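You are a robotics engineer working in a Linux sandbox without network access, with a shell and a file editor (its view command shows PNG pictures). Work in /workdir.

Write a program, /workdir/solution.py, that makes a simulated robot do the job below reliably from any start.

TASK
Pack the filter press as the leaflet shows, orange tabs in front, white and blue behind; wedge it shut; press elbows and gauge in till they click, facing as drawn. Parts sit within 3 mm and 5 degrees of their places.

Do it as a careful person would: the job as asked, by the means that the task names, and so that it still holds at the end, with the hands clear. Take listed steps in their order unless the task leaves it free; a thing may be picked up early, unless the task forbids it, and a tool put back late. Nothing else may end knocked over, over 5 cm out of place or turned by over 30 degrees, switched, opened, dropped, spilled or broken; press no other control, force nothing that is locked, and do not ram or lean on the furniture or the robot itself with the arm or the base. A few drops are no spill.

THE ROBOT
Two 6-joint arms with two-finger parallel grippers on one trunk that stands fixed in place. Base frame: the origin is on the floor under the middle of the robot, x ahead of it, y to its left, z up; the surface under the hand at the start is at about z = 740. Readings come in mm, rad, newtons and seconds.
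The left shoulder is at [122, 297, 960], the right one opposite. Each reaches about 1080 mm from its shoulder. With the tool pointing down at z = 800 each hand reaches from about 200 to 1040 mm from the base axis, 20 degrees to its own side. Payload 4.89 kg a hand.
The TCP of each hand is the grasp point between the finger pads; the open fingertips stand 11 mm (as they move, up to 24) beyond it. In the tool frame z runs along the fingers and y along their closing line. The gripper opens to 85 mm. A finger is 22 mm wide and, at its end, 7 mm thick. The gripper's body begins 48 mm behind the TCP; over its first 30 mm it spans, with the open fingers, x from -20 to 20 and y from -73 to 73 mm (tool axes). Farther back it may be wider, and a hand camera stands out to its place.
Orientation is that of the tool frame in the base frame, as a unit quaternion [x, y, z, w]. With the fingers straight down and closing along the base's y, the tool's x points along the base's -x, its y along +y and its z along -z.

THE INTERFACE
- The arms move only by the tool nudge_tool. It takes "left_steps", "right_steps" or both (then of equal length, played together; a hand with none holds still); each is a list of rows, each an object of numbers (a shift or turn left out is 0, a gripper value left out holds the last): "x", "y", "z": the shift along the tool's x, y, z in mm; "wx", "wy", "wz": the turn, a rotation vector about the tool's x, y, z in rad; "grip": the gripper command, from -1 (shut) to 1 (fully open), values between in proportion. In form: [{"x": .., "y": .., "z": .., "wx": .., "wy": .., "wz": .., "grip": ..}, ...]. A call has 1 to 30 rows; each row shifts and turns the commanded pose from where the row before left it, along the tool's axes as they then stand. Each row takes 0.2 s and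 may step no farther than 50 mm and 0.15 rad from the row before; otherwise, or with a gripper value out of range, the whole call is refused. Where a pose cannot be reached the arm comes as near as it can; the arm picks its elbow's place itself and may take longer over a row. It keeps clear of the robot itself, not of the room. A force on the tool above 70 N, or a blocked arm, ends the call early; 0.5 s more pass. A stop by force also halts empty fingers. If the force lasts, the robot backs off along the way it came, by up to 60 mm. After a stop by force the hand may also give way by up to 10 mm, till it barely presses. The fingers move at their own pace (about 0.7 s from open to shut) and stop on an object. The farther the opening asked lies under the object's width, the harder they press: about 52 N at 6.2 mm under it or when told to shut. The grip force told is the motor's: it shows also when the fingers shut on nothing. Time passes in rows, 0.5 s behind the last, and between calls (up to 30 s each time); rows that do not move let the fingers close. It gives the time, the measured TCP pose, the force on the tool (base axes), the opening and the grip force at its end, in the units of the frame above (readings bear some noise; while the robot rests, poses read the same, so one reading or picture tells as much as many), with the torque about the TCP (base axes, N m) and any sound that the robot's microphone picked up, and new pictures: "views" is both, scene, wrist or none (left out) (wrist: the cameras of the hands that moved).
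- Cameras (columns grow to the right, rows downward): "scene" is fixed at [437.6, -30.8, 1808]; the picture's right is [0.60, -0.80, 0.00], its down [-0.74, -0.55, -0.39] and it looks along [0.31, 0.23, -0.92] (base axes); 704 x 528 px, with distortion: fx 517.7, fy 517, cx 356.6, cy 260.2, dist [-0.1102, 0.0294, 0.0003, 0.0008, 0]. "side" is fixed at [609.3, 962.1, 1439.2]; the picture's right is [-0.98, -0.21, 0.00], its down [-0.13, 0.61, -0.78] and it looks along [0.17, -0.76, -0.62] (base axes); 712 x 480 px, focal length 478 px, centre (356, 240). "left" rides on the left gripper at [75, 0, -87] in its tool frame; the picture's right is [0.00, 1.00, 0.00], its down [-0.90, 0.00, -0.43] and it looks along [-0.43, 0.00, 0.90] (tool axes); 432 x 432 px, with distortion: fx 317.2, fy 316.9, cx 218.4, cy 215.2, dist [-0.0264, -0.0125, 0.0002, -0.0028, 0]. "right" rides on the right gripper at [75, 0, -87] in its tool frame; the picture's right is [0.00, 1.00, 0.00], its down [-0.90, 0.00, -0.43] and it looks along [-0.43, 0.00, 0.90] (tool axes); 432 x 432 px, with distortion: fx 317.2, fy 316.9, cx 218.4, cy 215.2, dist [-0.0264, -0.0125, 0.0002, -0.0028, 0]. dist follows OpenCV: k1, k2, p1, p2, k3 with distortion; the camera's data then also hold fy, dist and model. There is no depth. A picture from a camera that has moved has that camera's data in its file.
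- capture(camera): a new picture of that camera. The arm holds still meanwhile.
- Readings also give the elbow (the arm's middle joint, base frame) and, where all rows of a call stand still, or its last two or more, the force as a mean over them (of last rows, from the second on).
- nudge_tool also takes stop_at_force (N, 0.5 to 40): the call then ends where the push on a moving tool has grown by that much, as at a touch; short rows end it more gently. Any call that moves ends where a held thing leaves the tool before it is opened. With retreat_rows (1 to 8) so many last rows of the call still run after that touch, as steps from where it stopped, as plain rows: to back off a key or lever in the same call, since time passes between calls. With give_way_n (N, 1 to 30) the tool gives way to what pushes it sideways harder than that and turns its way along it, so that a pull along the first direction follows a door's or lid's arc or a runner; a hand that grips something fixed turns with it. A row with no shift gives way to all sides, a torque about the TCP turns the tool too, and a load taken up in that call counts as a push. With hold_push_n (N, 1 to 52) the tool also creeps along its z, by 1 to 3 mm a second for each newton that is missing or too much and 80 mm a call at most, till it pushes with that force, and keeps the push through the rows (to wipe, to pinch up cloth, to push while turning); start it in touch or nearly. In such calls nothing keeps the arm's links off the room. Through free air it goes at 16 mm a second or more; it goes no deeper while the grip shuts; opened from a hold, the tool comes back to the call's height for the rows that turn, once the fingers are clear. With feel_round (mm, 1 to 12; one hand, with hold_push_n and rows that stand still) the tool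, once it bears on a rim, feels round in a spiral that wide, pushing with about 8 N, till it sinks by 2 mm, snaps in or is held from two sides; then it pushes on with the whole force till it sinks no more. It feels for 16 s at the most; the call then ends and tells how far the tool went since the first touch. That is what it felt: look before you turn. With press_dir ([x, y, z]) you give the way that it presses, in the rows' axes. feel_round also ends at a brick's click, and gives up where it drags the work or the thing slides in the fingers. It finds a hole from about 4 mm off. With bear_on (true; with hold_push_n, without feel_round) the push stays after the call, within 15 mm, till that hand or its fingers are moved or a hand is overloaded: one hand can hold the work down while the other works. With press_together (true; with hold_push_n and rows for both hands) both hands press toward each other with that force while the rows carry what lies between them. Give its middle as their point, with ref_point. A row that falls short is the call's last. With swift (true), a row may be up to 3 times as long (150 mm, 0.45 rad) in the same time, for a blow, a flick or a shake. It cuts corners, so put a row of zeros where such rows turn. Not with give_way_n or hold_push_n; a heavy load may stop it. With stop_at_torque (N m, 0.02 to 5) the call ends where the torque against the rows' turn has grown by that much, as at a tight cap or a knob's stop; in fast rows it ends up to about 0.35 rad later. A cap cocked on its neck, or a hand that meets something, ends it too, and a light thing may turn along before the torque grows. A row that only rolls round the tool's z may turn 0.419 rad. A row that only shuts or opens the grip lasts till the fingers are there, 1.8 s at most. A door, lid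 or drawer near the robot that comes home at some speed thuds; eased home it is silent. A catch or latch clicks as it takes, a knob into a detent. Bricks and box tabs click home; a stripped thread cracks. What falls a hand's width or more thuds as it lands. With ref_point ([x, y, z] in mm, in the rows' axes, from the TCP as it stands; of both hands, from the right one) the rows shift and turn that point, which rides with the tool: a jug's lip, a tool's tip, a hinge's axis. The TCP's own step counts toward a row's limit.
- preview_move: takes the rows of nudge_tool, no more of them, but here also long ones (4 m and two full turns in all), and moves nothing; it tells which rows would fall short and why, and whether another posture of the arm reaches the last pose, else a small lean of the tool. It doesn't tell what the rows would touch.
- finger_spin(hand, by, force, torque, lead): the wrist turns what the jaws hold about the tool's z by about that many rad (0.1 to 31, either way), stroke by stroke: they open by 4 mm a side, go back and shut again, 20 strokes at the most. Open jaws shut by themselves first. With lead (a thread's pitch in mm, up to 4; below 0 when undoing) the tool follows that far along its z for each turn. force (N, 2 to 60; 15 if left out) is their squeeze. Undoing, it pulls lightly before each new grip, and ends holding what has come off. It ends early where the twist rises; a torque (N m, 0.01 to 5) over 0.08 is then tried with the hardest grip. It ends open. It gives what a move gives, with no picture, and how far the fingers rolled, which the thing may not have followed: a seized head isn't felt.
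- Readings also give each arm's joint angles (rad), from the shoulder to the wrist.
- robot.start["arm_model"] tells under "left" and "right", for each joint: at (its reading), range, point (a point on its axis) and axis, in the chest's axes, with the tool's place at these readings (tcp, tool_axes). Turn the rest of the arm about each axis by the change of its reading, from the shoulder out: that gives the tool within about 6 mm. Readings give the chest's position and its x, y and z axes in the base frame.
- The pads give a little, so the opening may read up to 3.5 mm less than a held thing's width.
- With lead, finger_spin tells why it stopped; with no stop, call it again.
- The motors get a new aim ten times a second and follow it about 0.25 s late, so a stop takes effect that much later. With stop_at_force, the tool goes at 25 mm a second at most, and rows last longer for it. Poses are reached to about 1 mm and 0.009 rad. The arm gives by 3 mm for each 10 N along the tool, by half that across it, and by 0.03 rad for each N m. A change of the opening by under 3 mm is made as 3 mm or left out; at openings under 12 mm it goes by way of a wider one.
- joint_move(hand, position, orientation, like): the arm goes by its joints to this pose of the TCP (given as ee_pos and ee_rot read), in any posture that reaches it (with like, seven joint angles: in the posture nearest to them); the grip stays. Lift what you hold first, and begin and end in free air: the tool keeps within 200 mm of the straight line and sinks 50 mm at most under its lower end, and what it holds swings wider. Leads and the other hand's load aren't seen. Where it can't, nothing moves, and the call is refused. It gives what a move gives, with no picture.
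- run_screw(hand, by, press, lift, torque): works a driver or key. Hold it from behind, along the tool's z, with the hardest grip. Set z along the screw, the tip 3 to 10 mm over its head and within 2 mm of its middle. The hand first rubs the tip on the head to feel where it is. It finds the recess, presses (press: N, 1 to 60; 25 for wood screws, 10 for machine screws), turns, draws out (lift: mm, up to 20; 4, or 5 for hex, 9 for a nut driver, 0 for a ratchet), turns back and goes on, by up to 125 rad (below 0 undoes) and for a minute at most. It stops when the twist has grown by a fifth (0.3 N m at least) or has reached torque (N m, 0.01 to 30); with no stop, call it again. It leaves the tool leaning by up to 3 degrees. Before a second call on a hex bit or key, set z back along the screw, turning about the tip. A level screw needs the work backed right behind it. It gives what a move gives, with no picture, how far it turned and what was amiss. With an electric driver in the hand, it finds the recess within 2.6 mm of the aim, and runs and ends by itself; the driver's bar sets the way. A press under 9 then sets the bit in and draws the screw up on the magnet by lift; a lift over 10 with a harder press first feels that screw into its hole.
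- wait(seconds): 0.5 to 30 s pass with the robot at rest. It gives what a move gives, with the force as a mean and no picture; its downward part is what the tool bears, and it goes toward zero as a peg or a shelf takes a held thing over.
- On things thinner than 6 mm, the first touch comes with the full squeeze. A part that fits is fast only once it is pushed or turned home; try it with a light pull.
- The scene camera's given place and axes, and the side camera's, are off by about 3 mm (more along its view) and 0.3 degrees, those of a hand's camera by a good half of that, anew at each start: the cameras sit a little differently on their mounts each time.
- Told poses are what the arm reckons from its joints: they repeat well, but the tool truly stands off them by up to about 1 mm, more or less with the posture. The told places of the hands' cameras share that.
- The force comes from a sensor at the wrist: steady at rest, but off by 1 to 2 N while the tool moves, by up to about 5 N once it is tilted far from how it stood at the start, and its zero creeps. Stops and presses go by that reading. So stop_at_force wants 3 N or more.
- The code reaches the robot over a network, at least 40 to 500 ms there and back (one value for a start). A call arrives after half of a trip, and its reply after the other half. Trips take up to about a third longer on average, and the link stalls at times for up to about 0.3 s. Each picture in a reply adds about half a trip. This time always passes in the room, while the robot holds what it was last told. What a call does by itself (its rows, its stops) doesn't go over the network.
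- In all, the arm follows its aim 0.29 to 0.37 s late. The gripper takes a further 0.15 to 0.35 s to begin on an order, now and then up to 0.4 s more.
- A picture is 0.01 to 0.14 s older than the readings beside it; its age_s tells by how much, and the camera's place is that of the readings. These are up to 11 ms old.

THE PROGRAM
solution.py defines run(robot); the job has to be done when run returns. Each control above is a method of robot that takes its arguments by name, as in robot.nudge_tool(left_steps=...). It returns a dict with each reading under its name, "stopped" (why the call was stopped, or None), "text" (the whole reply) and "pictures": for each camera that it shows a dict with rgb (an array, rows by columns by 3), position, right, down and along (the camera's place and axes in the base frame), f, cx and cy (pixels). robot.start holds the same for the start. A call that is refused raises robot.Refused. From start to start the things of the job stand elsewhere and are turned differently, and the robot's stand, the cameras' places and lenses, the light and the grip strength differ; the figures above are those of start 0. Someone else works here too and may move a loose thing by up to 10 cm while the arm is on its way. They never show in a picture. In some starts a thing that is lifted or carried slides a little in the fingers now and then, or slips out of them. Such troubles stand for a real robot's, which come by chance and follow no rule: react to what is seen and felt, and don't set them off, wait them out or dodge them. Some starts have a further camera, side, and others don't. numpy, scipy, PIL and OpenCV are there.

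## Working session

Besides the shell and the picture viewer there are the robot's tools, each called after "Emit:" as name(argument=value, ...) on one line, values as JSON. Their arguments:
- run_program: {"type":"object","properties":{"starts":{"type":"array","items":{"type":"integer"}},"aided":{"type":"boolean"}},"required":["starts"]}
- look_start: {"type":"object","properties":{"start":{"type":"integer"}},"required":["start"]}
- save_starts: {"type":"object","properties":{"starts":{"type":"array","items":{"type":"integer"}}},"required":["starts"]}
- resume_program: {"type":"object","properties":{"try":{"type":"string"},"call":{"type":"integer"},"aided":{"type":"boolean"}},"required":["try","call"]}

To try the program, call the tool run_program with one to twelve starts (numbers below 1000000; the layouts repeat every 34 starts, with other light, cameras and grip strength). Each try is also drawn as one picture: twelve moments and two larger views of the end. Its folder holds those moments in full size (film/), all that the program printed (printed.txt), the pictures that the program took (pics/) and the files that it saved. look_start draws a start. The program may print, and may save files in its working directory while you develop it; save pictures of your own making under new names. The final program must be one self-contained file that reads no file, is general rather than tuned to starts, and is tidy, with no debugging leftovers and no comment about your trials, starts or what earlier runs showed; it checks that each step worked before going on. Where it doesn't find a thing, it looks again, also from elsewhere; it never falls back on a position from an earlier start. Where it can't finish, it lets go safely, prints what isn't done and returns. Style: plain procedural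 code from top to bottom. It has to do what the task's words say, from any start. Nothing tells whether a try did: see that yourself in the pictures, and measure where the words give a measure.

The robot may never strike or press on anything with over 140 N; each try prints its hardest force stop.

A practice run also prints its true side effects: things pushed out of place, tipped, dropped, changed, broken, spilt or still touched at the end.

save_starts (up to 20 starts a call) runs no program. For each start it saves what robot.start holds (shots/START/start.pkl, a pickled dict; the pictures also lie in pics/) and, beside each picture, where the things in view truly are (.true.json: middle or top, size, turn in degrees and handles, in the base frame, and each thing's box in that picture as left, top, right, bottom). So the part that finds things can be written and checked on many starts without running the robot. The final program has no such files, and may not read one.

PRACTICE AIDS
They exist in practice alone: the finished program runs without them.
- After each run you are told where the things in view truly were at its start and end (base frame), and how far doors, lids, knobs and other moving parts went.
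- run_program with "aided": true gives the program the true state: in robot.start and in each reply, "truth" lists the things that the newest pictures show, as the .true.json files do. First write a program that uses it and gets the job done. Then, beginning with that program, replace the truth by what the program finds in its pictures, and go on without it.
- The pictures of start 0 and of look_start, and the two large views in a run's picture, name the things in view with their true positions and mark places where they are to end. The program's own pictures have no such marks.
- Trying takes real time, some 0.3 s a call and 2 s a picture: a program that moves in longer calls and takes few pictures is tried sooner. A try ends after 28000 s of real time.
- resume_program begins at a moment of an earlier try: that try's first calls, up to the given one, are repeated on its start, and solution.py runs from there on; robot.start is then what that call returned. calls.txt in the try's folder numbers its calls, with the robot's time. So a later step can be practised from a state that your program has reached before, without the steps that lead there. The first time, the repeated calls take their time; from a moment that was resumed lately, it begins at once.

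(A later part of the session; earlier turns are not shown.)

```bash
cd /workdir && ls -la . src tmp runs && cat tmp/build.sh && cat src/p1_geometry.py
```

```text
.:
total 80
drwxr-xr-x  8 agent agent  4096 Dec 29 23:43 .
drwxr-xr-x 22 root  root   4096 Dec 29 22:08 ..
drwxr-xr-x  2 agent agent  4096 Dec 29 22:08 pics
drwxr-xr-x  8 agent agent  4096 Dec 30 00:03 runs
drwxr-xr-x 36 agent agent  4096 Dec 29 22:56 shots
-rw-r--r--  1 agent agent 48517 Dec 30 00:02 solution.py
drwxr-xr-x  2 agent agent  4096 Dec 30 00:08 src
drwxr-xr-x  3 agent agent  4096 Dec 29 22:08 start0
drwxr-xr-x  2 agent agent  4096 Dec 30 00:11 tmp

runs:
total 32
drwxr-xr-x 8 agent agent 4096 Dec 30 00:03 .
drwxr-xr-x 8 agent agent 4096 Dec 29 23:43 ..
drwxr-xr-x 4 agent agent 4096 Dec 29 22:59 003_start0
drwxr-xr-x 4 agent agent 4096 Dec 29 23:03 004_start0
drwxr-xr-x 4 agent agent 4096 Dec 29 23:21 005_start0
drwxr-xr-x 4 agent agent 4096 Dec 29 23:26 006_start0
drwxr-xr-x 4 agent agent 4096 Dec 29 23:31 007_start0
drwxr-xr-x 4 agent agent 4096 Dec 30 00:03 008_start17

src:
total 88
drwxr-xr-x 2 agent agent  4096 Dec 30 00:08 .
drwxr-xr-x 8 agent agent  4096 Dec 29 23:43 ..
-rw-r--r-- 1 agent agent 13236 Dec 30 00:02 p1_geometry.py
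-rw-r--r-- 1 agent agent 12471 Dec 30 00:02 p2_vision.py
-rw-r--r-- 1 agent agent 13457 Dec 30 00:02 p3_motion.py
-rw-r--r-- 1 agent agent 13977 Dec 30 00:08 p4_looking.py
-rw-r--r-- 1 agent agent 10452 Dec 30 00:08 p5_planning.py
-rw-r--r-- 1 agent agent   583 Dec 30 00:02 p9_main.py

tmp:
total 53152
drwxr-xr-x 2 agent agent    4096 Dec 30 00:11 .
drwxr-xr-x 8 agent agent    4096 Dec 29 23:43 ..
-rw-r--r-- 1 agent agent    1760 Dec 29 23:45 D.npy
-rw-r--r-- 1 agent agent 3247643 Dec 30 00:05 a.png
-rw-r--r-- 1 agent agent 2617520 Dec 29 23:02 all0.png
-rw-r--r-- 1 agent agent 2653174 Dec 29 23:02 all1.png
-rw-r--r-- 1 agent agent 2175247 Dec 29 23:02 all2.png
-rw-r--r-- 1 agent agent 2261841 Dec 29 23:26 b.png
-rwxr-xr-x 1 agent agent     215 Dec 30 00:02 build.sh
-rw-r--r-- 1 agent agent  910841 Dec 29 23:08 c.png
-rw-r--r-- 1 agent agent    1129 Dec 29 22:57 cam.py
-rw-r--r-- 1 agent agent    1655 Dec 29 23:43 core.py
-rw-r--r-- 1 agent agent     192 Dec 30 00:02 dev_survey.py
-rw-r--r-- 1 agent agent    4751 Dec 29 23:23 exp_hand.py
-rw-r--r-- 1 agent agent    4329 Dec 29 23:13 exp_pack.py
-rw-r--r-- 1 agent agent    5516 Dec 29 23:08 fit.py
-rw-r--r-- 1 agent agent    1351 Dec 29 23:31 g1.py
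-rw-r--r-- 1 agent agent    1607 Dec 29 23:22 kin.py
-rw-r--r-- 1 agent agent    2860 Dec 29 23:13 lib.py
-rw-r--r-- 1 agent agent 2253600 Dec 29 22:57 m1.png
-rw-r--r-- 1 agent agent    1660 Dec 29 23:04 m1.py
-rw-r--r-- 1 agent agent    1692 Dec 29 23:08 m2.py
-rw-r--r-- 1 agent agent    1106 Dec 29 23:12 m3.py
-rw-r--r-- 1 agent agent     427 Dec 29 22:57 mont.py
-rw-r--r-- 1 agent agent    1711 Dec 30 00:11 o1.txt
-rw-r--r-- 1 agent agent    1706 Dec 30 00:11 o2.txt
-rw-r--r-- 1 agent agent    1448 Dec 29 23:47 old.py
-rw-r--r-- 1 agent agent    1906 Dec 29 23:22 r1.py
-rw-r--r-- 1 agent agent     725 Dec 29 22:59 show.py
-rw-r--r-- 1 agent agent    1154 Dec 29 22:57 summ.py
-rw-r--r-- 1 agent agent 1115302 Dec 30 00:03 sv0.pkl
-rw-r--r-- 1 agent agent 1115302 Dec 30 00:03 sv1.pkl
-rw-r--r-- 1 agent agent 1115302 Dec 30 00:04 sv10.pkl
-rw-r--r-- 1 agent agent 1115302 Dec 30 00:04 sv11.pkl
-rw-r--r-- 1 agent agent 1115302 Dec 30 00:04 sv12.pkl
-rw-r--r-- 1 agent agent 1115302 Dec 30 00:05 sv13.pkl
-rw-r--r-- 1 agent agent 1115302 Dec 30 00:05 sv14.pkl
-rw-r--r-- 1 agent agent 1115302 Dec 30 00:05 sv15.pkl
-rw-r--r-- 1 agent agent 1115302 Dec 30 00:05 sv16.pkl
-rw-r--r-- 1 agent agent 1115302 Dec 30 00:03 sv17.pkl
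-rw-r--r-- 1 agent agent 1115302 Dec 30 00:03 sv18.pkl
-rw-r--r-- 1 agent agent 1115302 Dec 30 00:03 sv19.pkl
-rw-r--r-- 1 agent agent 1115302 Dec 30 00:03 sv2.pkl
-rw-r--r-- 1 agent agent 1115302 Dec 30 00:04 sv20.pkl
-rw-r--r-- 1 agent agent 1115302 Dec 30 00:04 sv21.pkl
-rw-r--r-- 1 agent agent 1115302 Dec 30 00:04 sv22.pkl
-rw-r--r-- 1 agent agent 1115302 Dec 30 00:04 sv23.pkl
-rw-r--r-- 1 agent agent 1115302 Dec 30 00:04 sv24.pkl
-rw-r--r-- 1 agent agent 1115302 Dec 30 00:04 sv25.pkl
-rw-r--r-- 1 agent agent 1115302 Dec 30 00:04 sv26.pkl
-rw-r--r-- 1 agent agent 1115302 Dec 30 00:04 sv27.pkl
-rw-r--r-- 1 agent agent 1115302 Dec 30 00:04 sv28.pkl
-rw-r--r-- 1 agent agent 1115302 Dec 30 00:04 sv29.pkl
-rw-r--r-- 1 agent agent 1115302 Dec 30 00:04 sv3.pkl
-rw-r--r-- 1 agent agent 1115302 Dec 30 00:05 sv30.pkl
-rw-r--r-- 1 agent agent 1115302 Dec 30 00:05 sv31.pkl
-rw-r--r-- 1 agent agent 1115302 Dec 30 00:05 sv32.pkl
-rw-r--r-- 1 agent agent 1115302 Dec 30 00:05 sv33.pkl
-rw-r--r-- 1 agent agent 1115302 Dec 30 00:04 sv4.pkl
-rw-r--r-- 1 agent agent 1115302 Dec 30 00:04 sv5.pkl
-rw-r--r-- 1 agent agent 1115302 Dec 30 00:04 sv6.pkl
-rw-r--r-- 1 agent agent 1115302 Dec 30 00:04 sv7.pkl
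-rw-r--r-- 1 agent agent 1115302 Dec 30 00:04 sv8.pkl
-rw-r--r-- 1 agent agent 1115302 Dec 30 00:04 sv9.pkl
-rw-r--r-- 1 agent agent     508 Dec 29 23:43 t1.py
-rw-r--r-- 1 agent agent     693 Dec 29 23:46 t2.py
-rw-r--r-- 1 agent agent     670 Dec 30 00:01 t3.py
-rw-r--r-- 1 agent agent     645 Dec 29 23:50 t4.py
-rw-r--r-- 1 agent agent    1721 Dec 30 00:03 t5.py
-rw-r--r-- 1 agent agent    3714 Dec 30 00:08 t6.py
-rw-r--r-- 1 agent agent    3684 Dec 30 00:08 w0.pkl
-rw-r--r-- 1 agent agent    3684 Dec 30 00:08 w1.pkl
-rw-r--r-- 1 agent agent    3684 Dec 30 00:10 w10.pkl
-rw-r--r-- 1 agent agent    3684 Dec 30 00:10 w11.pkl
-rw-r--r-- 1 agent agent    3684 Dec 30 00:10 w12.pkl
-rw-r--r-- 1 agent agent    3684 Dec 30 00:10 w13.pkl
-rw-r--r-- 1 agent agent    3684 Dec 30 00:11 w14.pkl
-rw-r--r-- 1 agent agent    3684 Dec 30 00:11 w15.pkl
-rw-r--r-- 1 agent agent    3684 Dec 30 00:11 w16.pkl
-rw-r--r-- 1 agent agent    3684 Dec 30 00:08 w17.pkl
-rw-r--r-- 1 agent agent    3684 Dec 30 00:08 w18.pkl
-rw-r--r-- 1 agent agent    3684 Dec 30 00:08 w19.pkl
-rw-r--r-- 1 agent agent    3684 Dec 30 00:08 w2.pkl
-rw-r--r-- 1 agent agent    3684 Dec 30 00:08 w20.pkl
-rw-r--r-- 1 agent agent    3684 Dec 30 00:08 w21.pkl
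-rw-r--r-- 1 agent agent    3684 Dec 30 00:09 w22.pkl
-rw-r--r-- 1 agent agent    3684 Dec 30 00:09 w23.pkl
-rw-r--r-- 1 agent agent    3684 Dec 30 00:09 w24.pkl
-rw-r--r-- 1 agent agent    3684 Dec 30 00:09 w25.pkl
-rw-r--r-- 1 agent agent    3684 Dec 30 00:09 w26.pkl
-rw-r--r-- 1 agent agent    3514 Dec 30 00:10 w27.pkl
-rw-r--r-- 1 agent agent    3684 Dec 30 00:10 w28.pkl
-rw-r--r-- 1 agent agent    3684 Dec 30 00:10 w29.pkl
-rw-r--r-- 1 agent agent    3684 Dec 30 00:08 w3.pkl
-rw-r--r-- 1 agent agent    3684 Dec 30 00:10 w30.pkl
-rw-r--r-- 1 agent agent    3684 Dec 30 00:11 w31.pkl
-rw-r--r-- 1 agent agent    3684 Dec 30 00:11 w32.pkl
-rw-r--r-- 1 agent agent    3684 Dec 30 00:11 w33.pkl
-rw-r--r-- 1 agent agent    3684 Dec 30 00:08 w4.pkl
-rw-r--r-- 1 agent agent    3684 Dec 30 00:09 w5.pkl
-rw-r--r-- 1 agent agent    3684 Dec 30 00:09 w6.pkl
-rw-r--r-- 1 agent agent    3684 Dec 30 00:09 w7.pkl
-rw-r--r-- 1 agent agent    3684 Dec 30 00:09 w8.pkl
-rw-r--r-- 1 agent agent    3684 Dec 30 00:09 w9.pkl
#!/bin/bash
# build.sh [dev files...]
cd /workdir; cat src/p[0-9]_*.py "$@" > solution.py; python3 -m pyflakes solution.py 2>/dev/null; python3 -c "compile(open('solution.py').read(),'s','exec')"; wc -l solution.py
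"""Pack the filter press, wedge it shut, and press in its elbows and its gauge.

Lengths are in mm, angles in degrees unless they are joint angles. Poses are 4 x 4 matrices.
A thing is a dict with a kind, a shape and a pose; a shape is a set of coloured convex solids.
The shapes serve for finding things in pictures and for keeping the hands clear of them.
"""
import functools
import itertools

import cv2
import numpy as np
from numpy.linalg import inv, norm
from scipy.spatial import ConvexHull
from scipy.spatial.distance import cdist
from scipy.spatial.transform import Rotation

TABLE = 740.0
HANDS = ("left", "right")
OTHER = {"left": "right", "right": "left"}
X, Y, Z = np.eye(3)

# The leaflet: what goes where in the stand's frame (x from head to tail, y from front to back).
PACK = ["white plate", "orange frame", "blue plate", "orange frame"] * 2 + ["white plate", "orange frame", "blue plate"]
HEAD_FACE = -85.0
SEATS = [(kind, (HEAD_FACE + 7 + 14 * i, 0, 0)) for i, kind in enumerate(PACK)]
SEATS += [("follower", (78, 0, 0)), ("wedge", (98.5, 0, 0))]
SEATS += [("red elbow", (-137, -26, 71)), ("blue elbow", (-137, 26, 71)), ("gauge", (-97, 0, 106))]

# Colour, thickness and the tab's place of all that hangs on the rails.
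PLATES = {"white plate": ("white", 14, 20), "blue plate": ("blue", 14, 20), "orange frame": ("orange", 14, -20),
          "follower": ("green", 18, 0), "wedge": ("yellow", 22, 0)}
RACKS = {"frame rack": ["orange frame"] * 5 + ["follower"],
         "plate rack": ["white plate", "blue plate"] * 3 + ["wedge"]}
RACK_PITCH = 38.0
ARM_RADIUS = 62.0

state = {}
world = []


class Trouble(Exception):
    """A step did not work."""


class NoWay(Trouble):
    """An arm cannot get to where it is wanted; nothing has moved."""


# ---------------------------------------------------------------- poses

def shift(offset):
    pose = np.eye(4)
    pose[:3, 3] = offset
    return pose


def turn(axis, degrees, about=(0, 0, 0)):
    pose = np.eye(4)
    pose[:3, :3] = cv2.Rodrigues(np.radians(degrees) * np.asarray(axis, float))[0]
    pose[:3, 3] = about - pose[:3, :3] @ about
    return pose


def unit(vector):
    return vector / (norm(vector, axis=-1, keepdims=True) + 1e-12)


def pointing(z, y, position):
    """The pose with these z and y axes."""
    pose = shift(position)
    pose[:3, :3] = np.column_stack([np.cross(y, z), y, z])
    return pose


def carry(pose, points):
    return np.asarray(points, float) @ pose[:3, :3].T + pose[:3, 3]


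def rotation_vector(pose):
    return Rotation.from_matrix(pose[..., :3, :3]).as_rotvec()


def apart(a, b, point=(0, 0, 0)):
    """Distance (at a point of the thing) and angle between two poses."""
    return norm(carry(a, point) - carry(b, point)), np.degrees(norm(rotation_vector(inv(a) @ b)))


def steps(start, goal, length=20.0, angle=6.0):
    """Poses along the straight way from start to goal, without the start."""
    distance, degrees = apart(start, goal)
    count = int(max(1, np.ceil(distance / length), np.ceil(degrees / angle)))
    axis = unit(rotation_vector(inv(start) @ goal))
    return [shift((goal - start)[:3, 3] * part) @ start @ turn(axis, degrees * part)
            for part in np.arange(1, count + 1) / count]


# ---------------------------------------------------------------- shapes

# How the materials look when the table has its usual colour: redness, yellowness and their spread.
TINTS = {"wood": (0.115, 0.245, 0.045), "orange": (0.31, 0.44, 0.09), "red": (0.56, 0.06, 0.13),
         "blue": (-0.30, -0.30, 0.12), "green": (-0.19, 0.11, 0.065), "yellow": (0.08, 0.62, 0.10),
         "neutral": (-0.01, 0.01, 0.045)}
# Each colour is made of tints, each between a darkest and a brightest value.
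COLOURS = {name: [(name, 0, 999)] for name in ("wood", "orange", "red", "blue", "yellow")}
COLOURS.update({"green": [("green", 0, 150)], "grey": [("neutral", 55, 205), ("green", 100, 205)],
                "white": [("neutral", 130, 999)], "black": [("neutral", 0, 110)], "plain": []})
COLOURS.update({"brass": COLOURS["yellow"] + COLOURS["orange"], "frame rack": COLOURS["orange"] + COLOURS["green"],
                "plate rack": [("neutral", 170, 999)] + COLOURS["blue"] + COLOURS["yellow"]})
CHANNELS = list(COLOURS)


def prism(colour, corners, low, high, axis=2, smooth=False):
    """A convex outline in the two axes that follow the given one, drawn out along that axis."""
    corners = np.asarray(corners, float)
    return CHANNELS.index(colour), corners[ConvexHull(corners).vertices], low, high, axis, smooth


def box(colour, xs, ys, zs):
    return prism(colour, list(itertools.product(xs, ys)), *zs)


def circle(centre, radius, count):
    angles = (np.arange(count) + 0.5) * 2 * np.pi / count
    return centre + radius * np.column_stack([np.cos(angles), np.sin(angles)])


def cylinder(colour, centre, radius, low, high, axis=2):
    return prism(colour, circle(centre, radius, 24), low, high, axis, True)


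def spread(low, high, spacing):
    count = max(1, round((high - low) / spacing))
    return low + (high - low) * (np.arange(count) + 0.5) / count


def sample_solid(solid, spacing):
    """Planes, edge samples (point, tangent, both normals) and skin samples (point, normal) of a solid."""
    _, corners, low, high, axis, smooth = solid
    sides = np.roll(corners, -1, axis=0) - corners
    along = np.column_stack([unit(sides), np.zeros(len(sides))])
    normals = np.cross(along, Z)
    edges, sharp, skin = [], [], []
    for i, corner in enumerate(corners):
        spots = corner + np.outer(spread(0, norm(sides[i]), spacing), along[i, :2])
        rim = [[(*spot, z), along[i], normals[i], cap] for spot in spots for z, cap in ((low, -Z), (high, Z))]
        upright = [[(*corner, z), Z, normals[i], normals[i - 1]] for z in spread(low, high, spacing)]
        edges += rim + upright
        sharp += [True] * len(rim) + [not smooth] * len(upright)
        if not smooth or i % 2 == 0:
            skin += [[(*spot, z), normals[i]] for spot in spots for z in spread(low, high, spacing)]
    offsets = (normals[:, :2] * corners).sum(1)
    for spot in itertools.product(*(spread(a, b, spacing) for a, b in zip(corners.min(0), corners.max(0)))):
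        if (normals[:, :2] @ spot < offsets).all():
            skin += [[(*spot, low), -Z], [(*spot, high), Z]]
    planes = np.column_stack([np.roll([*normals, -Z, Z], axis + 1, axis=1), -np.r_[offsets, -low, high]])
    points = [(*corner, z) for corner in corners for z in (low, high)]
    edges, skin, points = (np.roll(rows, axis + 1, axis=-1) for rows in (edges, skin, points))
    return planes, edges, np.array(sharp), skin, points


def make_shape(solids, spacing):
    planes, edges, sharp, skin, corners = zip(*(sample_solid(solid, spacing) for solid in solids))
    edge_colour, skin_colour = (np.repeat([solid[0] for solid in solids], [len(rows) for rows in samples])
                                for samples in (edges, skin))
    shape = dict(planes=np.vstack(planes), first=np.cumsum([0] + [len(rows) for rows in planes[:-1]]))
    edges, sharp, skin, corners = (np.concatenate(rows) for rows in (edges, sharp, skin, corners))
    lean = 0.3 * (edges[:, 2] - edges[:, 3]) + 0.02 * (edges[:, 2] + edges[:, 3])
    real = (depth(shape, edges[:, 0] + lean) > 0) & (depth(shape, edges[:, 0] - lean + 0.04 * (edges[:, 2] + edges[:, 3])) > 0)
    bare = depth(shape, skin[:, 0] + 0.3 * skin[:, 1]) > 0
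    shape.update(edges=edges[real], sharp=sharp[real], edge_colour=edge_colour[real], skin=skin[bare],
                 skin_colour=skin_colour[bare], low=corners.min(0), high=corners.max(0),
                 hull=np.vstack([corners, edges[real & sharp, 0]]), middle=(corners.min(0) + corners.max(0)) / 2)
    return shape


def depth(shape, points):
    """How far the points lie outside a shape, at least."""
    return np.maximum.reduceat(points @ shape["planes"][:, :3].T + shape["planes"][:, 3], shape["first"], 1).min(1)


def plate_solids(kind):
    colour, thickness, tab = PLATES[kind]
    faces = (-thickness / 2, thickness / 2)
    solids = [box(colour, faces, (-52, 52), (85.5, 95)), box(colour, faces, (tab - 9, tab + 9), (95, 119))]
    if kind == "wedge":
        return solids + [prism(colour, [(85.5, -11), (85.5, 11), (60, -11), (60, 11), (35, -5), (35, 5)], -35, 35, 1),
                         prism(colour, [(-35, 35), (35, 35), (-28, 25), (28, 25)], -5, 5, 0)]
    return solids + [prism(colour, [(-35, 85.5), (35, 85.5), (-35, 35), (35, 35), (-28, 25), (28, 25)], *faces, 0)]


def rack_solids(kind):
    end = len(RACKS[kind]) * RACK_PITCH / 2
    solids = [box("grey", (-end, end), (-50, 50), (0, 6))]
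    for side in (-1, 1):
        solids += [box("grey", (side * end, side * (end + 7)), (-50, 50), (0, 85)),
                   box("grey", (-end, end), (side * 38, side * 48), (70, 85))]
    return solids


def rack_slots(kind):
    return (np.arange(len(RACKS[kind])) - (len(RACKS[kind]) - 1) / 2) * RACK_PITCH


@functools.cache
def shape_of(kind):
    if kind in PLATES:
        return make_shape(plate_solids(kind), 5)
    if kind in RACKS:
        return make_shape(rack_solids(kind), 9)
    if kind.startswith("full "):
        lugs = [box(kind[5:], (x - 7, x + 7), (-52, 52), (85.5, 95)) for x in rack_slots(kind[5:])]
        return make_shape(rack_solids(kind[5:]) + lugs, 9)
    if kind.endswith("elbow"):
        colour = kind.split()[0]
        return make_shape([cylinder(colour, (0, 0), 8.4, 0, 26.7), cylinder(colour, (0, 0), 4.9, -8.6, 0),
                           cylinder(colour, (0, 19), 4.2, -29.7, -6, 0)], 2.5)
    if kind == "gauge":
        return make_shape([cylinder("black", (35, 0), 21.7, -8, 8, 1), cylinder("white", (35, 0), 19, -8.4, -8, 1),
                           cylinder("brass", (0, 0), 3.5, 8.2, 14),
                           cylinder("brass", (0, 0), 8.5, 0, 8.2), cylinder("brass", (0, 0), 4.9, -8.6, 0)], 3)
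    if kind == "stand":
        return make_shape([
            box("green", (-155, 155), (-57.5, 57.5), (0, 14.5)), box("green", (-109, -85), (-50, 50), (14.5, 96)),
            box("green", (110, 130), (-50, 50), (14.5, 95)), box("green", (-152, -109), (-41.5, 41.5), (14.5, 61)),
            box("plain", (-85, 110), (-48, -38), (70.5, 85.4)), box("plain", (-85, 110), (38, 48), (70.5, 85.4)),
            box("plain", (-85, 110), (-44, 44), (14.5, 17)), cylinder("brass", (-97, 0), 9, 96, 106),
            cylinder("red", (-137, -26), 9, 61, 71), cylinder("blue", (-137, 26), 9, 61, 71)], 7)
    if kind == "pad edges":
        return make_shape([box("plain", xs, np.multiply(ys, side), zs) for side in (-1, 1) for xs, ys, zs in (
            ((10.9, 11), (44.2, 49.3), (-26.3, 7.8)), ((-11, -10.9), (42.8, 42.9), (-24, 4)))], 1.5)
    if kind == "bar":
        return make_shape([box("grey", (-93, 93), (-22, 22), (0, 17.5))], 7)
    return make_shape([prism("white", [(0, 0), (148.5, 257.2), (150.5, 256.2), (2, -1)], -210, 210, 0)], 20)


def new_thing(kind, pose=None):
    return dict(kind=kind, shape=shape_of(kind), pose=pose)


def middle(thing):
    return carry(thing["pose"], thing["shape"]["middle"])


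def others(*things):
    """All located things but these."""
    return [thing for thing in world if thing["pose"] is not None and not any(thing is one for one in things)]


def fingertip(width):
    """How far the fingertips stand beyond the TCP."""
    return np.sqrt(57.5 ** 2 - (width / 2 - 5.7) ** 2) - 33.4


@functools.cache
def gripper_shape(width):
    tip, inner = fingertip(width), width / 2
    swing = np.arcsin(37 / 57.5) - np.arcsin((inner - 5.7) / 57.5)
    knuckle = np.array([inner + 7.5, tip - 44.5])
    heel = knuckle + (18, -6.5)
    crank = np.array([30.6 + 31.7 * np.cos(swing - 0.12), -85 + 31.7 * np.sin(swing - 0.12)])
    fingers = []
    solids = [prism("black", [(-20, -48), (20, -48), (-43, -85), (43, -85), (-43, -98), (43, -98)], -18, 18, 0),
              prism("black", circle((0, 0), 42, 10), -220, -96), box("black", (-56, -30), (-21, 21), (-120, -79)),
              prism("black", [(-85, 91), (-98, 64), (-119, 74), (-106, 101), (-125, 38), (-112, 38)], -22, 22, 1)]
    for side in ((-1, 1), (1, 1)):
        def link(*joints):
            return np.vstack([circle(joint, 6.5, 8) for joint in joints]) * side
        back = [(inner + 7, tip - 5), (inner + 12, tip - 9), (inner + 15, tip - 40), (inner + 7, tip - 40)]
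        pad = [(z, x * sign) for z, x in ((tip - 37.5, 11), (tip - 3, 11), (tip, 8)) for sign in (-1, 1)]
        fingers += [prism("black", pad, *sorted((side[0] * inner, side[0] * (inner + 6.8))), 1),
                    prism("black", np.multiply(back, side), -8, 8, 0)]
        solids += [prism("black", link(knuckle + (2, 8), heel), -8, 8, 0),
                   prism("black", link(knuckle, (14, -80)), -18, 18, 0),
                   prism("black", link(heel, crank), -12, 12, 0),
                   prism("black", link(crank, (30.6, -85)), -12, 12, 0)]
    shape = make_shape(fingers + solids, 20)
    shape["hull"] = np.unique(np.vstack([shape["hull"], make_shape(fingers, 6)["hull"]]).round(1), axis=0)
    return shape


def gripper(pose, width):
    return dict(kind="gripper", shape=gripper_shape(round(min(max(width, 0), 85))), pose=pose)
```

```bash
cd /workdir && cat src/p2_vision.py
```

```text
# ---------------------------------------------------------------- pictures

def project(view, points):
    local = (points - view["pose"][:3, 3]) @ view["pose"][:3, :3]
    x, y = (np.clip(local[..., i] / np.maximum(local[..., 2], 1), -1.3, 1.3) for i in (0, 1))
    k1, k2, p1, p2, k3 = view["dist"]
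    r = x * x + y * y
    scale = 1 + r * (k1 + r * (k2 + r * k3))
    return np.stack([x * scale + 2 * p1 * x * y + p2 * (r + 2 * x * x),
                     y * scale + 2 * p2 * x * y + p1 * (r + 2 * y * y)], -1) * view["focal"] + view["centre"]


def colour_at(view, pixels, channel):
    """How well the pixels match a colour, 0 to 1; nothing matches outside the picture."""
    pixels = np.clip(pixels + 0.5, 0, view["size"] - 1).astype(int)
    return view["colours"][pixels[..., 1], pixels[..., 0], channel]


def tints(rgb):
    red, green, blue = np.moveaxis(rgb, -1, 0)
    return (red - green) / (red + green + 15), (green - blue) / (green + blue + 15)


def wood_gain(rgb):
    """The gain for each channel that gives the table its usual colour."""
    pixels = cv2.blur(rgb, (5, 5))[::4, ::4].reshape(-1, 3).astype(float)
    tint = np.column_stack(tints(pixels))
    centre = np.array(TINTS["wood"][:2])
    for reach in (0.13, 0.08, 0.05, 0.04):
        wooden = (norm(tint - centre, axis=1) < reach) & (pixels.mean(1) > 50)
        if wooden.mean() < 0.03:
            return None
        centre = np.median(tint[wooden], axis=0)
    return np.array([185, 145, 85]) / np.percentile(pixels[wooden], 65, axis=0)


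def make_view(picture, gain, hands=(), slack=0.3):
    """A picture with its camera, the colour of each pixel and the hands that may hide something in it."""
    rgb = cv2.GaussianBlur((picture["rgb"] * gain).astype(np.float32), (0, 0), 0.7)
    burnt = picture["rgb"].min(2) > 240
    rgb[burnt] = rgb[burnt].mean(1, keepdims=True)
    redness, yellowness = tints(rgb)
    light = rgb.mean(2)
    match = {name: np.exp(-((redness - a) ** 2 + (yellowness - b) ** 2 / 2) / (2 * width ** 2))
             for name, (a, b, width) in TINTS.items()}
    total = sum(match.values()) + 0.02
    channels = [sum((match[name] * np.clip(np.minimum(light - dark, bright - light) / 20 + 0.5, 0, 1)
                     for name, dark, bright in parts), 0 * total) / total for parts in COLOURS.values()]
    colours = np.pad(np.stack(channels, -1)[1:-1, 1:-1], ((1, 1), (1, 1), (0, 0)))
    return dict(pose=pointing(picture["along"], picture["down"], picture["position"]), colours=colours,
                focal=np.array([picture["f"], picture.get("fy", picture["f"])]), centre=(picture["cx"], picture["cy"]),
                dist=picture.get("dist", np.zeros(5)), size=np.array(rgb.shape[1::-1]), hands=list(hands), slack=slack,
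                lab=cv2.cvtColor(np.clip(rgb / 300, 0, 1), cv2.COLOR_RGB2Lab))


def hidden(eye, points, things, grow=-0.3):
    """Which of the points lie behind or in one of the things."""
    behind = np.zeros(len(points), bool)
    for thing in things:
        shape, local = thing["shape"], inv(thing["pose"])
        origin = carry(local, eye)
        rays = carry(local, points) - origin + 1e-9
        walls = (shape["low"] - abs(grow) - origin) / rays, (shape["high"] + abs(grow) - origin) / rays
        near = np.minimum(*walls).max(1).clip(0) < np.maximum(*walls).min(1).clip(None, 1)
        near = np.flatnonzero(near & ~behind)
        if len(near):
            slope = rays[near] @ shape["planes"][:, :3].T + 1e-12
            cross = (grow - shape["planes"] @ np.r_[origin, 1]) / slope
            enter = np.maximum.reduceat(np.where(slope < 0, cross, 0), shape["first"], 1)
            leave = np.minimum.reduceat(np.where(slope > 0, cross, 1), shape["first"], 1)
            behind[near] = (enter.clip(0) < leave.clip(None, 1)).any(1)
    return behind


def in_sight(view, points, group):
    pixels = project(view, points)
    seen = (pixels > 4).all(1) & (pixels < view["size"] - 5).all(1)
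    eye = view["pose"][:3, 3]
    seen[seen] = ~hidden(eye, points[seen], group + others(*group) + view["hands"])
    return seen


def gather(group, samples, colours):
    """The edge or skin samples of some things in the base frame, and their colours."""
    rows = [thing["shape"][samples] @ thing["pose"][:3, :3].T for thing in group]
    for row, thing in zip(rows, group):
        row[:, 0] += thing["pose"][:3, 3]
    return np.concatenate(rows), np.concatenate([thing["shape"][colours] for thing in group])


def thinned(keep, colour, most):
    """The same choice of samples, but not many more than so many of each colour."""
    counts = np.bincount(colour[keep], minlength=len(CHANNELS))
    return keep & (np.arange(len(keep)) * 0.618 % 1 * counts[colour] < most)


def visible_skin(view, group):
    skin, colour = gather(group, "skin", "skin_colour")
    keep = (unit(view["pose"][:3, 3] - skin[:, 0]) * skin[:, 1]).sum(1) > 0.25
    keep = thinned(keep & (colour != CHANNELS.index("plain")), colour, 200)
    keep[keep] = in_sight(view, skin[keep, 0], group)
    return skin[keep, 0], colour[keep]


def visible_edges(view, group):
    """Points, tangents and colours of the edges in sight, and the way out of the outline where they lie on it."""
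    edges, colour = gather(group, "edges", "edge_colour")
    sight = unit(view["pose"][:3, 3] - edges[:, 0])
    facing = (edges[:, 2:] * sight[:, None]).sum(2) > 0
    outline = facing[:, 0] != facing[:, 1]
    keep = outline | (facing[:, 0] & np.concatenate([thing["shape"]["sharp"] for thing in group]))
    keep[keep] = in_sight(view, edges[keep, 0], group)
    outward = unit(np.cross(edges[:, 1], sight))
    outward *= (np.sign((outward * (edges[:, 2] + edges[:, 3])).sum(1)) * outline)[:, None]
    return edges[keep, 0], edges[keep, 1], colour[keep], outward[keep]


def find_edges(view, points, tangents, colour, reach):
    """For each edge sample: how far off the picture's edge lies, across which direction, and how clear it is."""
    pixels = project(view, points)
    along = unit(project(view, points + tangents) - pixels)
    across = along[:, ::-1] * (-1, 1)
    offsets = np.arange(-np.ceil(reach) - 2, np.ceil(reach) + 2.1, 0.5)
    line = pixels[:, None] + offsets[:, None] * across[:, None]
    profile = sum(cv2.remap(view["lab"], (line + i * along[:, None]).astype(np.float32), None, cv2.INTER_LINEAR,
                            borderMode=cv2.BORDER_REPLICATE) for i in (-1, 0, 1)) / 3
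    slope = norm(profile[:, 2:] - profile[:, :-2], axis=2)
    before, here, after = slope[:, 2:-4], slope[:, 3:-3], slope[:, 4:-2]
    match = colour_at(view, line, colour[:, None])
    own = np.maximum(match[:, :-8], match[:, 8:]) + abs(match[:, :-8] - match[:, 8:])
    merit = np.sqrt(here) * (here >= before) * (here > after) * (0.4 + own)
    merit *= np.exp(-0.5 * (offsets[4:-4] / (0.8 * reach)) ** 2)
    best = np.arange(len(points)), merit.argmax(1)
    before, here, after = before[best], here[best], after[best]
    gap = offsets[4:-4][best[1]] + np.clip(0.25 * (before - after) / np.minimum(before - 2 * here + after, -1e-6), -1, 1)
    return gap, across, np.clip((here - 0.8) / 3, 0, 1) * (merit[best] > 0)


def move_things(group, motion):
    for thing in group:
        thing["pose"] = motion @ thing["pose"]


def fit(group, views, freedom, axes=None, reaches=(7, 5, 3.5, 2.5, 2, 1.5, 1.5)):
    """Move the things as one, so that their edges lie on those in the views.

    freedom tells how far they may shift along and turn about the axes: by default the base's, in their middle.
    """
    axes = shift(middle(group[0])) if axes is None else axes
    prior = np.r_[freedom, np.repeat([view["slack"] for view in views], 2)] ** -2.0
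    values, motion = np.zeros(len(prior)), np.eye(4)
    for index, reach in enumerate(reaches):
        if index % 3 == 0:
            samples, sampled_at = [visible_edges(view, group) for view in views], motion
        since = motion @ inv(sampled_at)
        slopes, gaps, weights = [], [], []
        for i, (view, (points, tangents, colour, _)) in enumerate(zip(views, samples)):
            if len(points) == 0:
                continue
            sideways = view["pose"][:3, :2]
            points = carry(since, points) + sideways @ values[6 + 2 * i:8 + 2 * i]
            gap, across, weight = find_edges(view, points, tangents @ since[:3, :3].T, colour, reach)
            pull = np.stack([((project(view, points + 0.1 * axis) - project(view, points)) * across).sum(1)
                             for axis in (X, Y, Z)], 1) / 0.1
            slope = np.zeros((len(points), len(prior)))
            slope[:, :3] = pull @ axes[:3, :3]
            slope[:, 3:6] = np.radians(np.cross(points - carry(axes, values[:3]), pull)) @ axes[:3, :3]
            slope[:, 6 + 2 * i:8 + 2 * i] = pull @ sideways
            slopes.append(slope), gaps.append(gap), weights.append(weight)
        if not slopes:
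            return
        slope, gap, weight = np.vstack(slopes), np.concatenate(gaps), np.concatenate(weights)
        change = np.zeros(len(prior))
        for scale in (1.0, 0.6, 0.4, 0.3, 0.3, 0.3):
            trust = weight / (1 + ((gap - slope @ change) / (scale * reach)) ** 2) ** 2 / 4
            change = np.linalg.solve(slope.T * trust @ slope + np.diag(prior), slope.T @ (trust * gap) - prior * values)
        values += change
        before, motion = motion, axes @ shift(values[:3]) @ turn(values[3:6], 1) @ inv(axes)
        move_things(group, motion @ inv(before))


def edge_share(group, views):
    """The share of the things' outline that lies on edges in the views."""
    hits = []
    for view in views:
        points, tangents, colour, outward = visible_edges(view, group)
        outline = outward.any(1)
        if outline.any():
            gap, _, weight = find_edges(view, points[outline], tangents[outline], colour[outline], 2.5)
            hits += list(weight * np.clip(1.6 - abs(gap) / 1.25, 0, 1))
    return np.mean(hits) if len(hits) >= 10 else 0.0


def colour_share(group, views):
    """The share of the things' skin that shows its own colour in the views."""
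    hits = []
    for view in views:
        points, colour = visible_skin(view, group)
        hits += list(colour_at(view, project(view, points), colour))
    return np.mean(hits) if len(hits) >= 5 else 0.0


def agreement(group, views):
    """How well the views bear out the things' poses, 0 to 1."""
    return np.sqrt(edge_share(group, views) * colour_share(group, views))


def colour_scores(view, group, offsets, blur):
    """For each offset of the things: how well their colours fill their outline and end at it."""
    inside, colour = visible_skin(view, group)
    if len(inside) < 5:
        return np.zeros(len(offsets))
    weight = np.bincount(colour)[colour] ** -0.5
    score = colour_at(view, project(view, inside + offsets[:, None]), colour) @ (weight / weight.sum())
    points, _, colour, outward = visible_edges(view, group)
    eye = view["pose"][:3, 3]
    halo = points + outward * blur
    keep = thinned(outward.any(1) & ~hidden(eye, eye + 3 * (halo - eye), group), colour, 80)
    if keep.any():
        score -= 0.6 * colour_at(view, project(view, halo[keep] + offsets[:, None]), colour[keep]).mean(1)
    return score


def grid(reach, spacing, axes=(X, Y)):
    line = np.arange(-(reach // spacing), reach // spacing + 1) * spacing
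    offsets = np.array(list(itertools.product(line, repeat=len(axes)))) @ np.array(axes)
    return offsets[norm(offsets, axis=1) <= reach * 1.1]


def hunt(group, views, motions, offsets, freedom, axes=None, tries=3):
    """Try the things at each motion and offset, fit the likeliest ones and keep the best. Returns its agreement."""
    poses = [thing["pose"] for thing in group]

    def put(motion):
        for thing, pose in zip(group, poses):
            thing["pose"] = motion @ pose

    blur = 2 + np.sort(norm(offsets, axis=1))[1] / 2
    ranked = []
    for motion in motions:
        put(motion)
        scores = sum(colour_scores(view, group, offsets, blur) for view in views)
        ranked.append((scores.max(), shift(offsets[scores.argmax()]) @ motion))
    results = []
    for _, motion in sorted(ranked, key=lambda entry: -entry[0])[:tries]:
        put(motion)
        fit(group, views, freedom, axes)
        results.append((agreement(group, views), group[0]["pose"] @ inv(poses[0])))
    score, motion = max(results, key=lambda entry: entry[0])
    put(motion)
    return score
```

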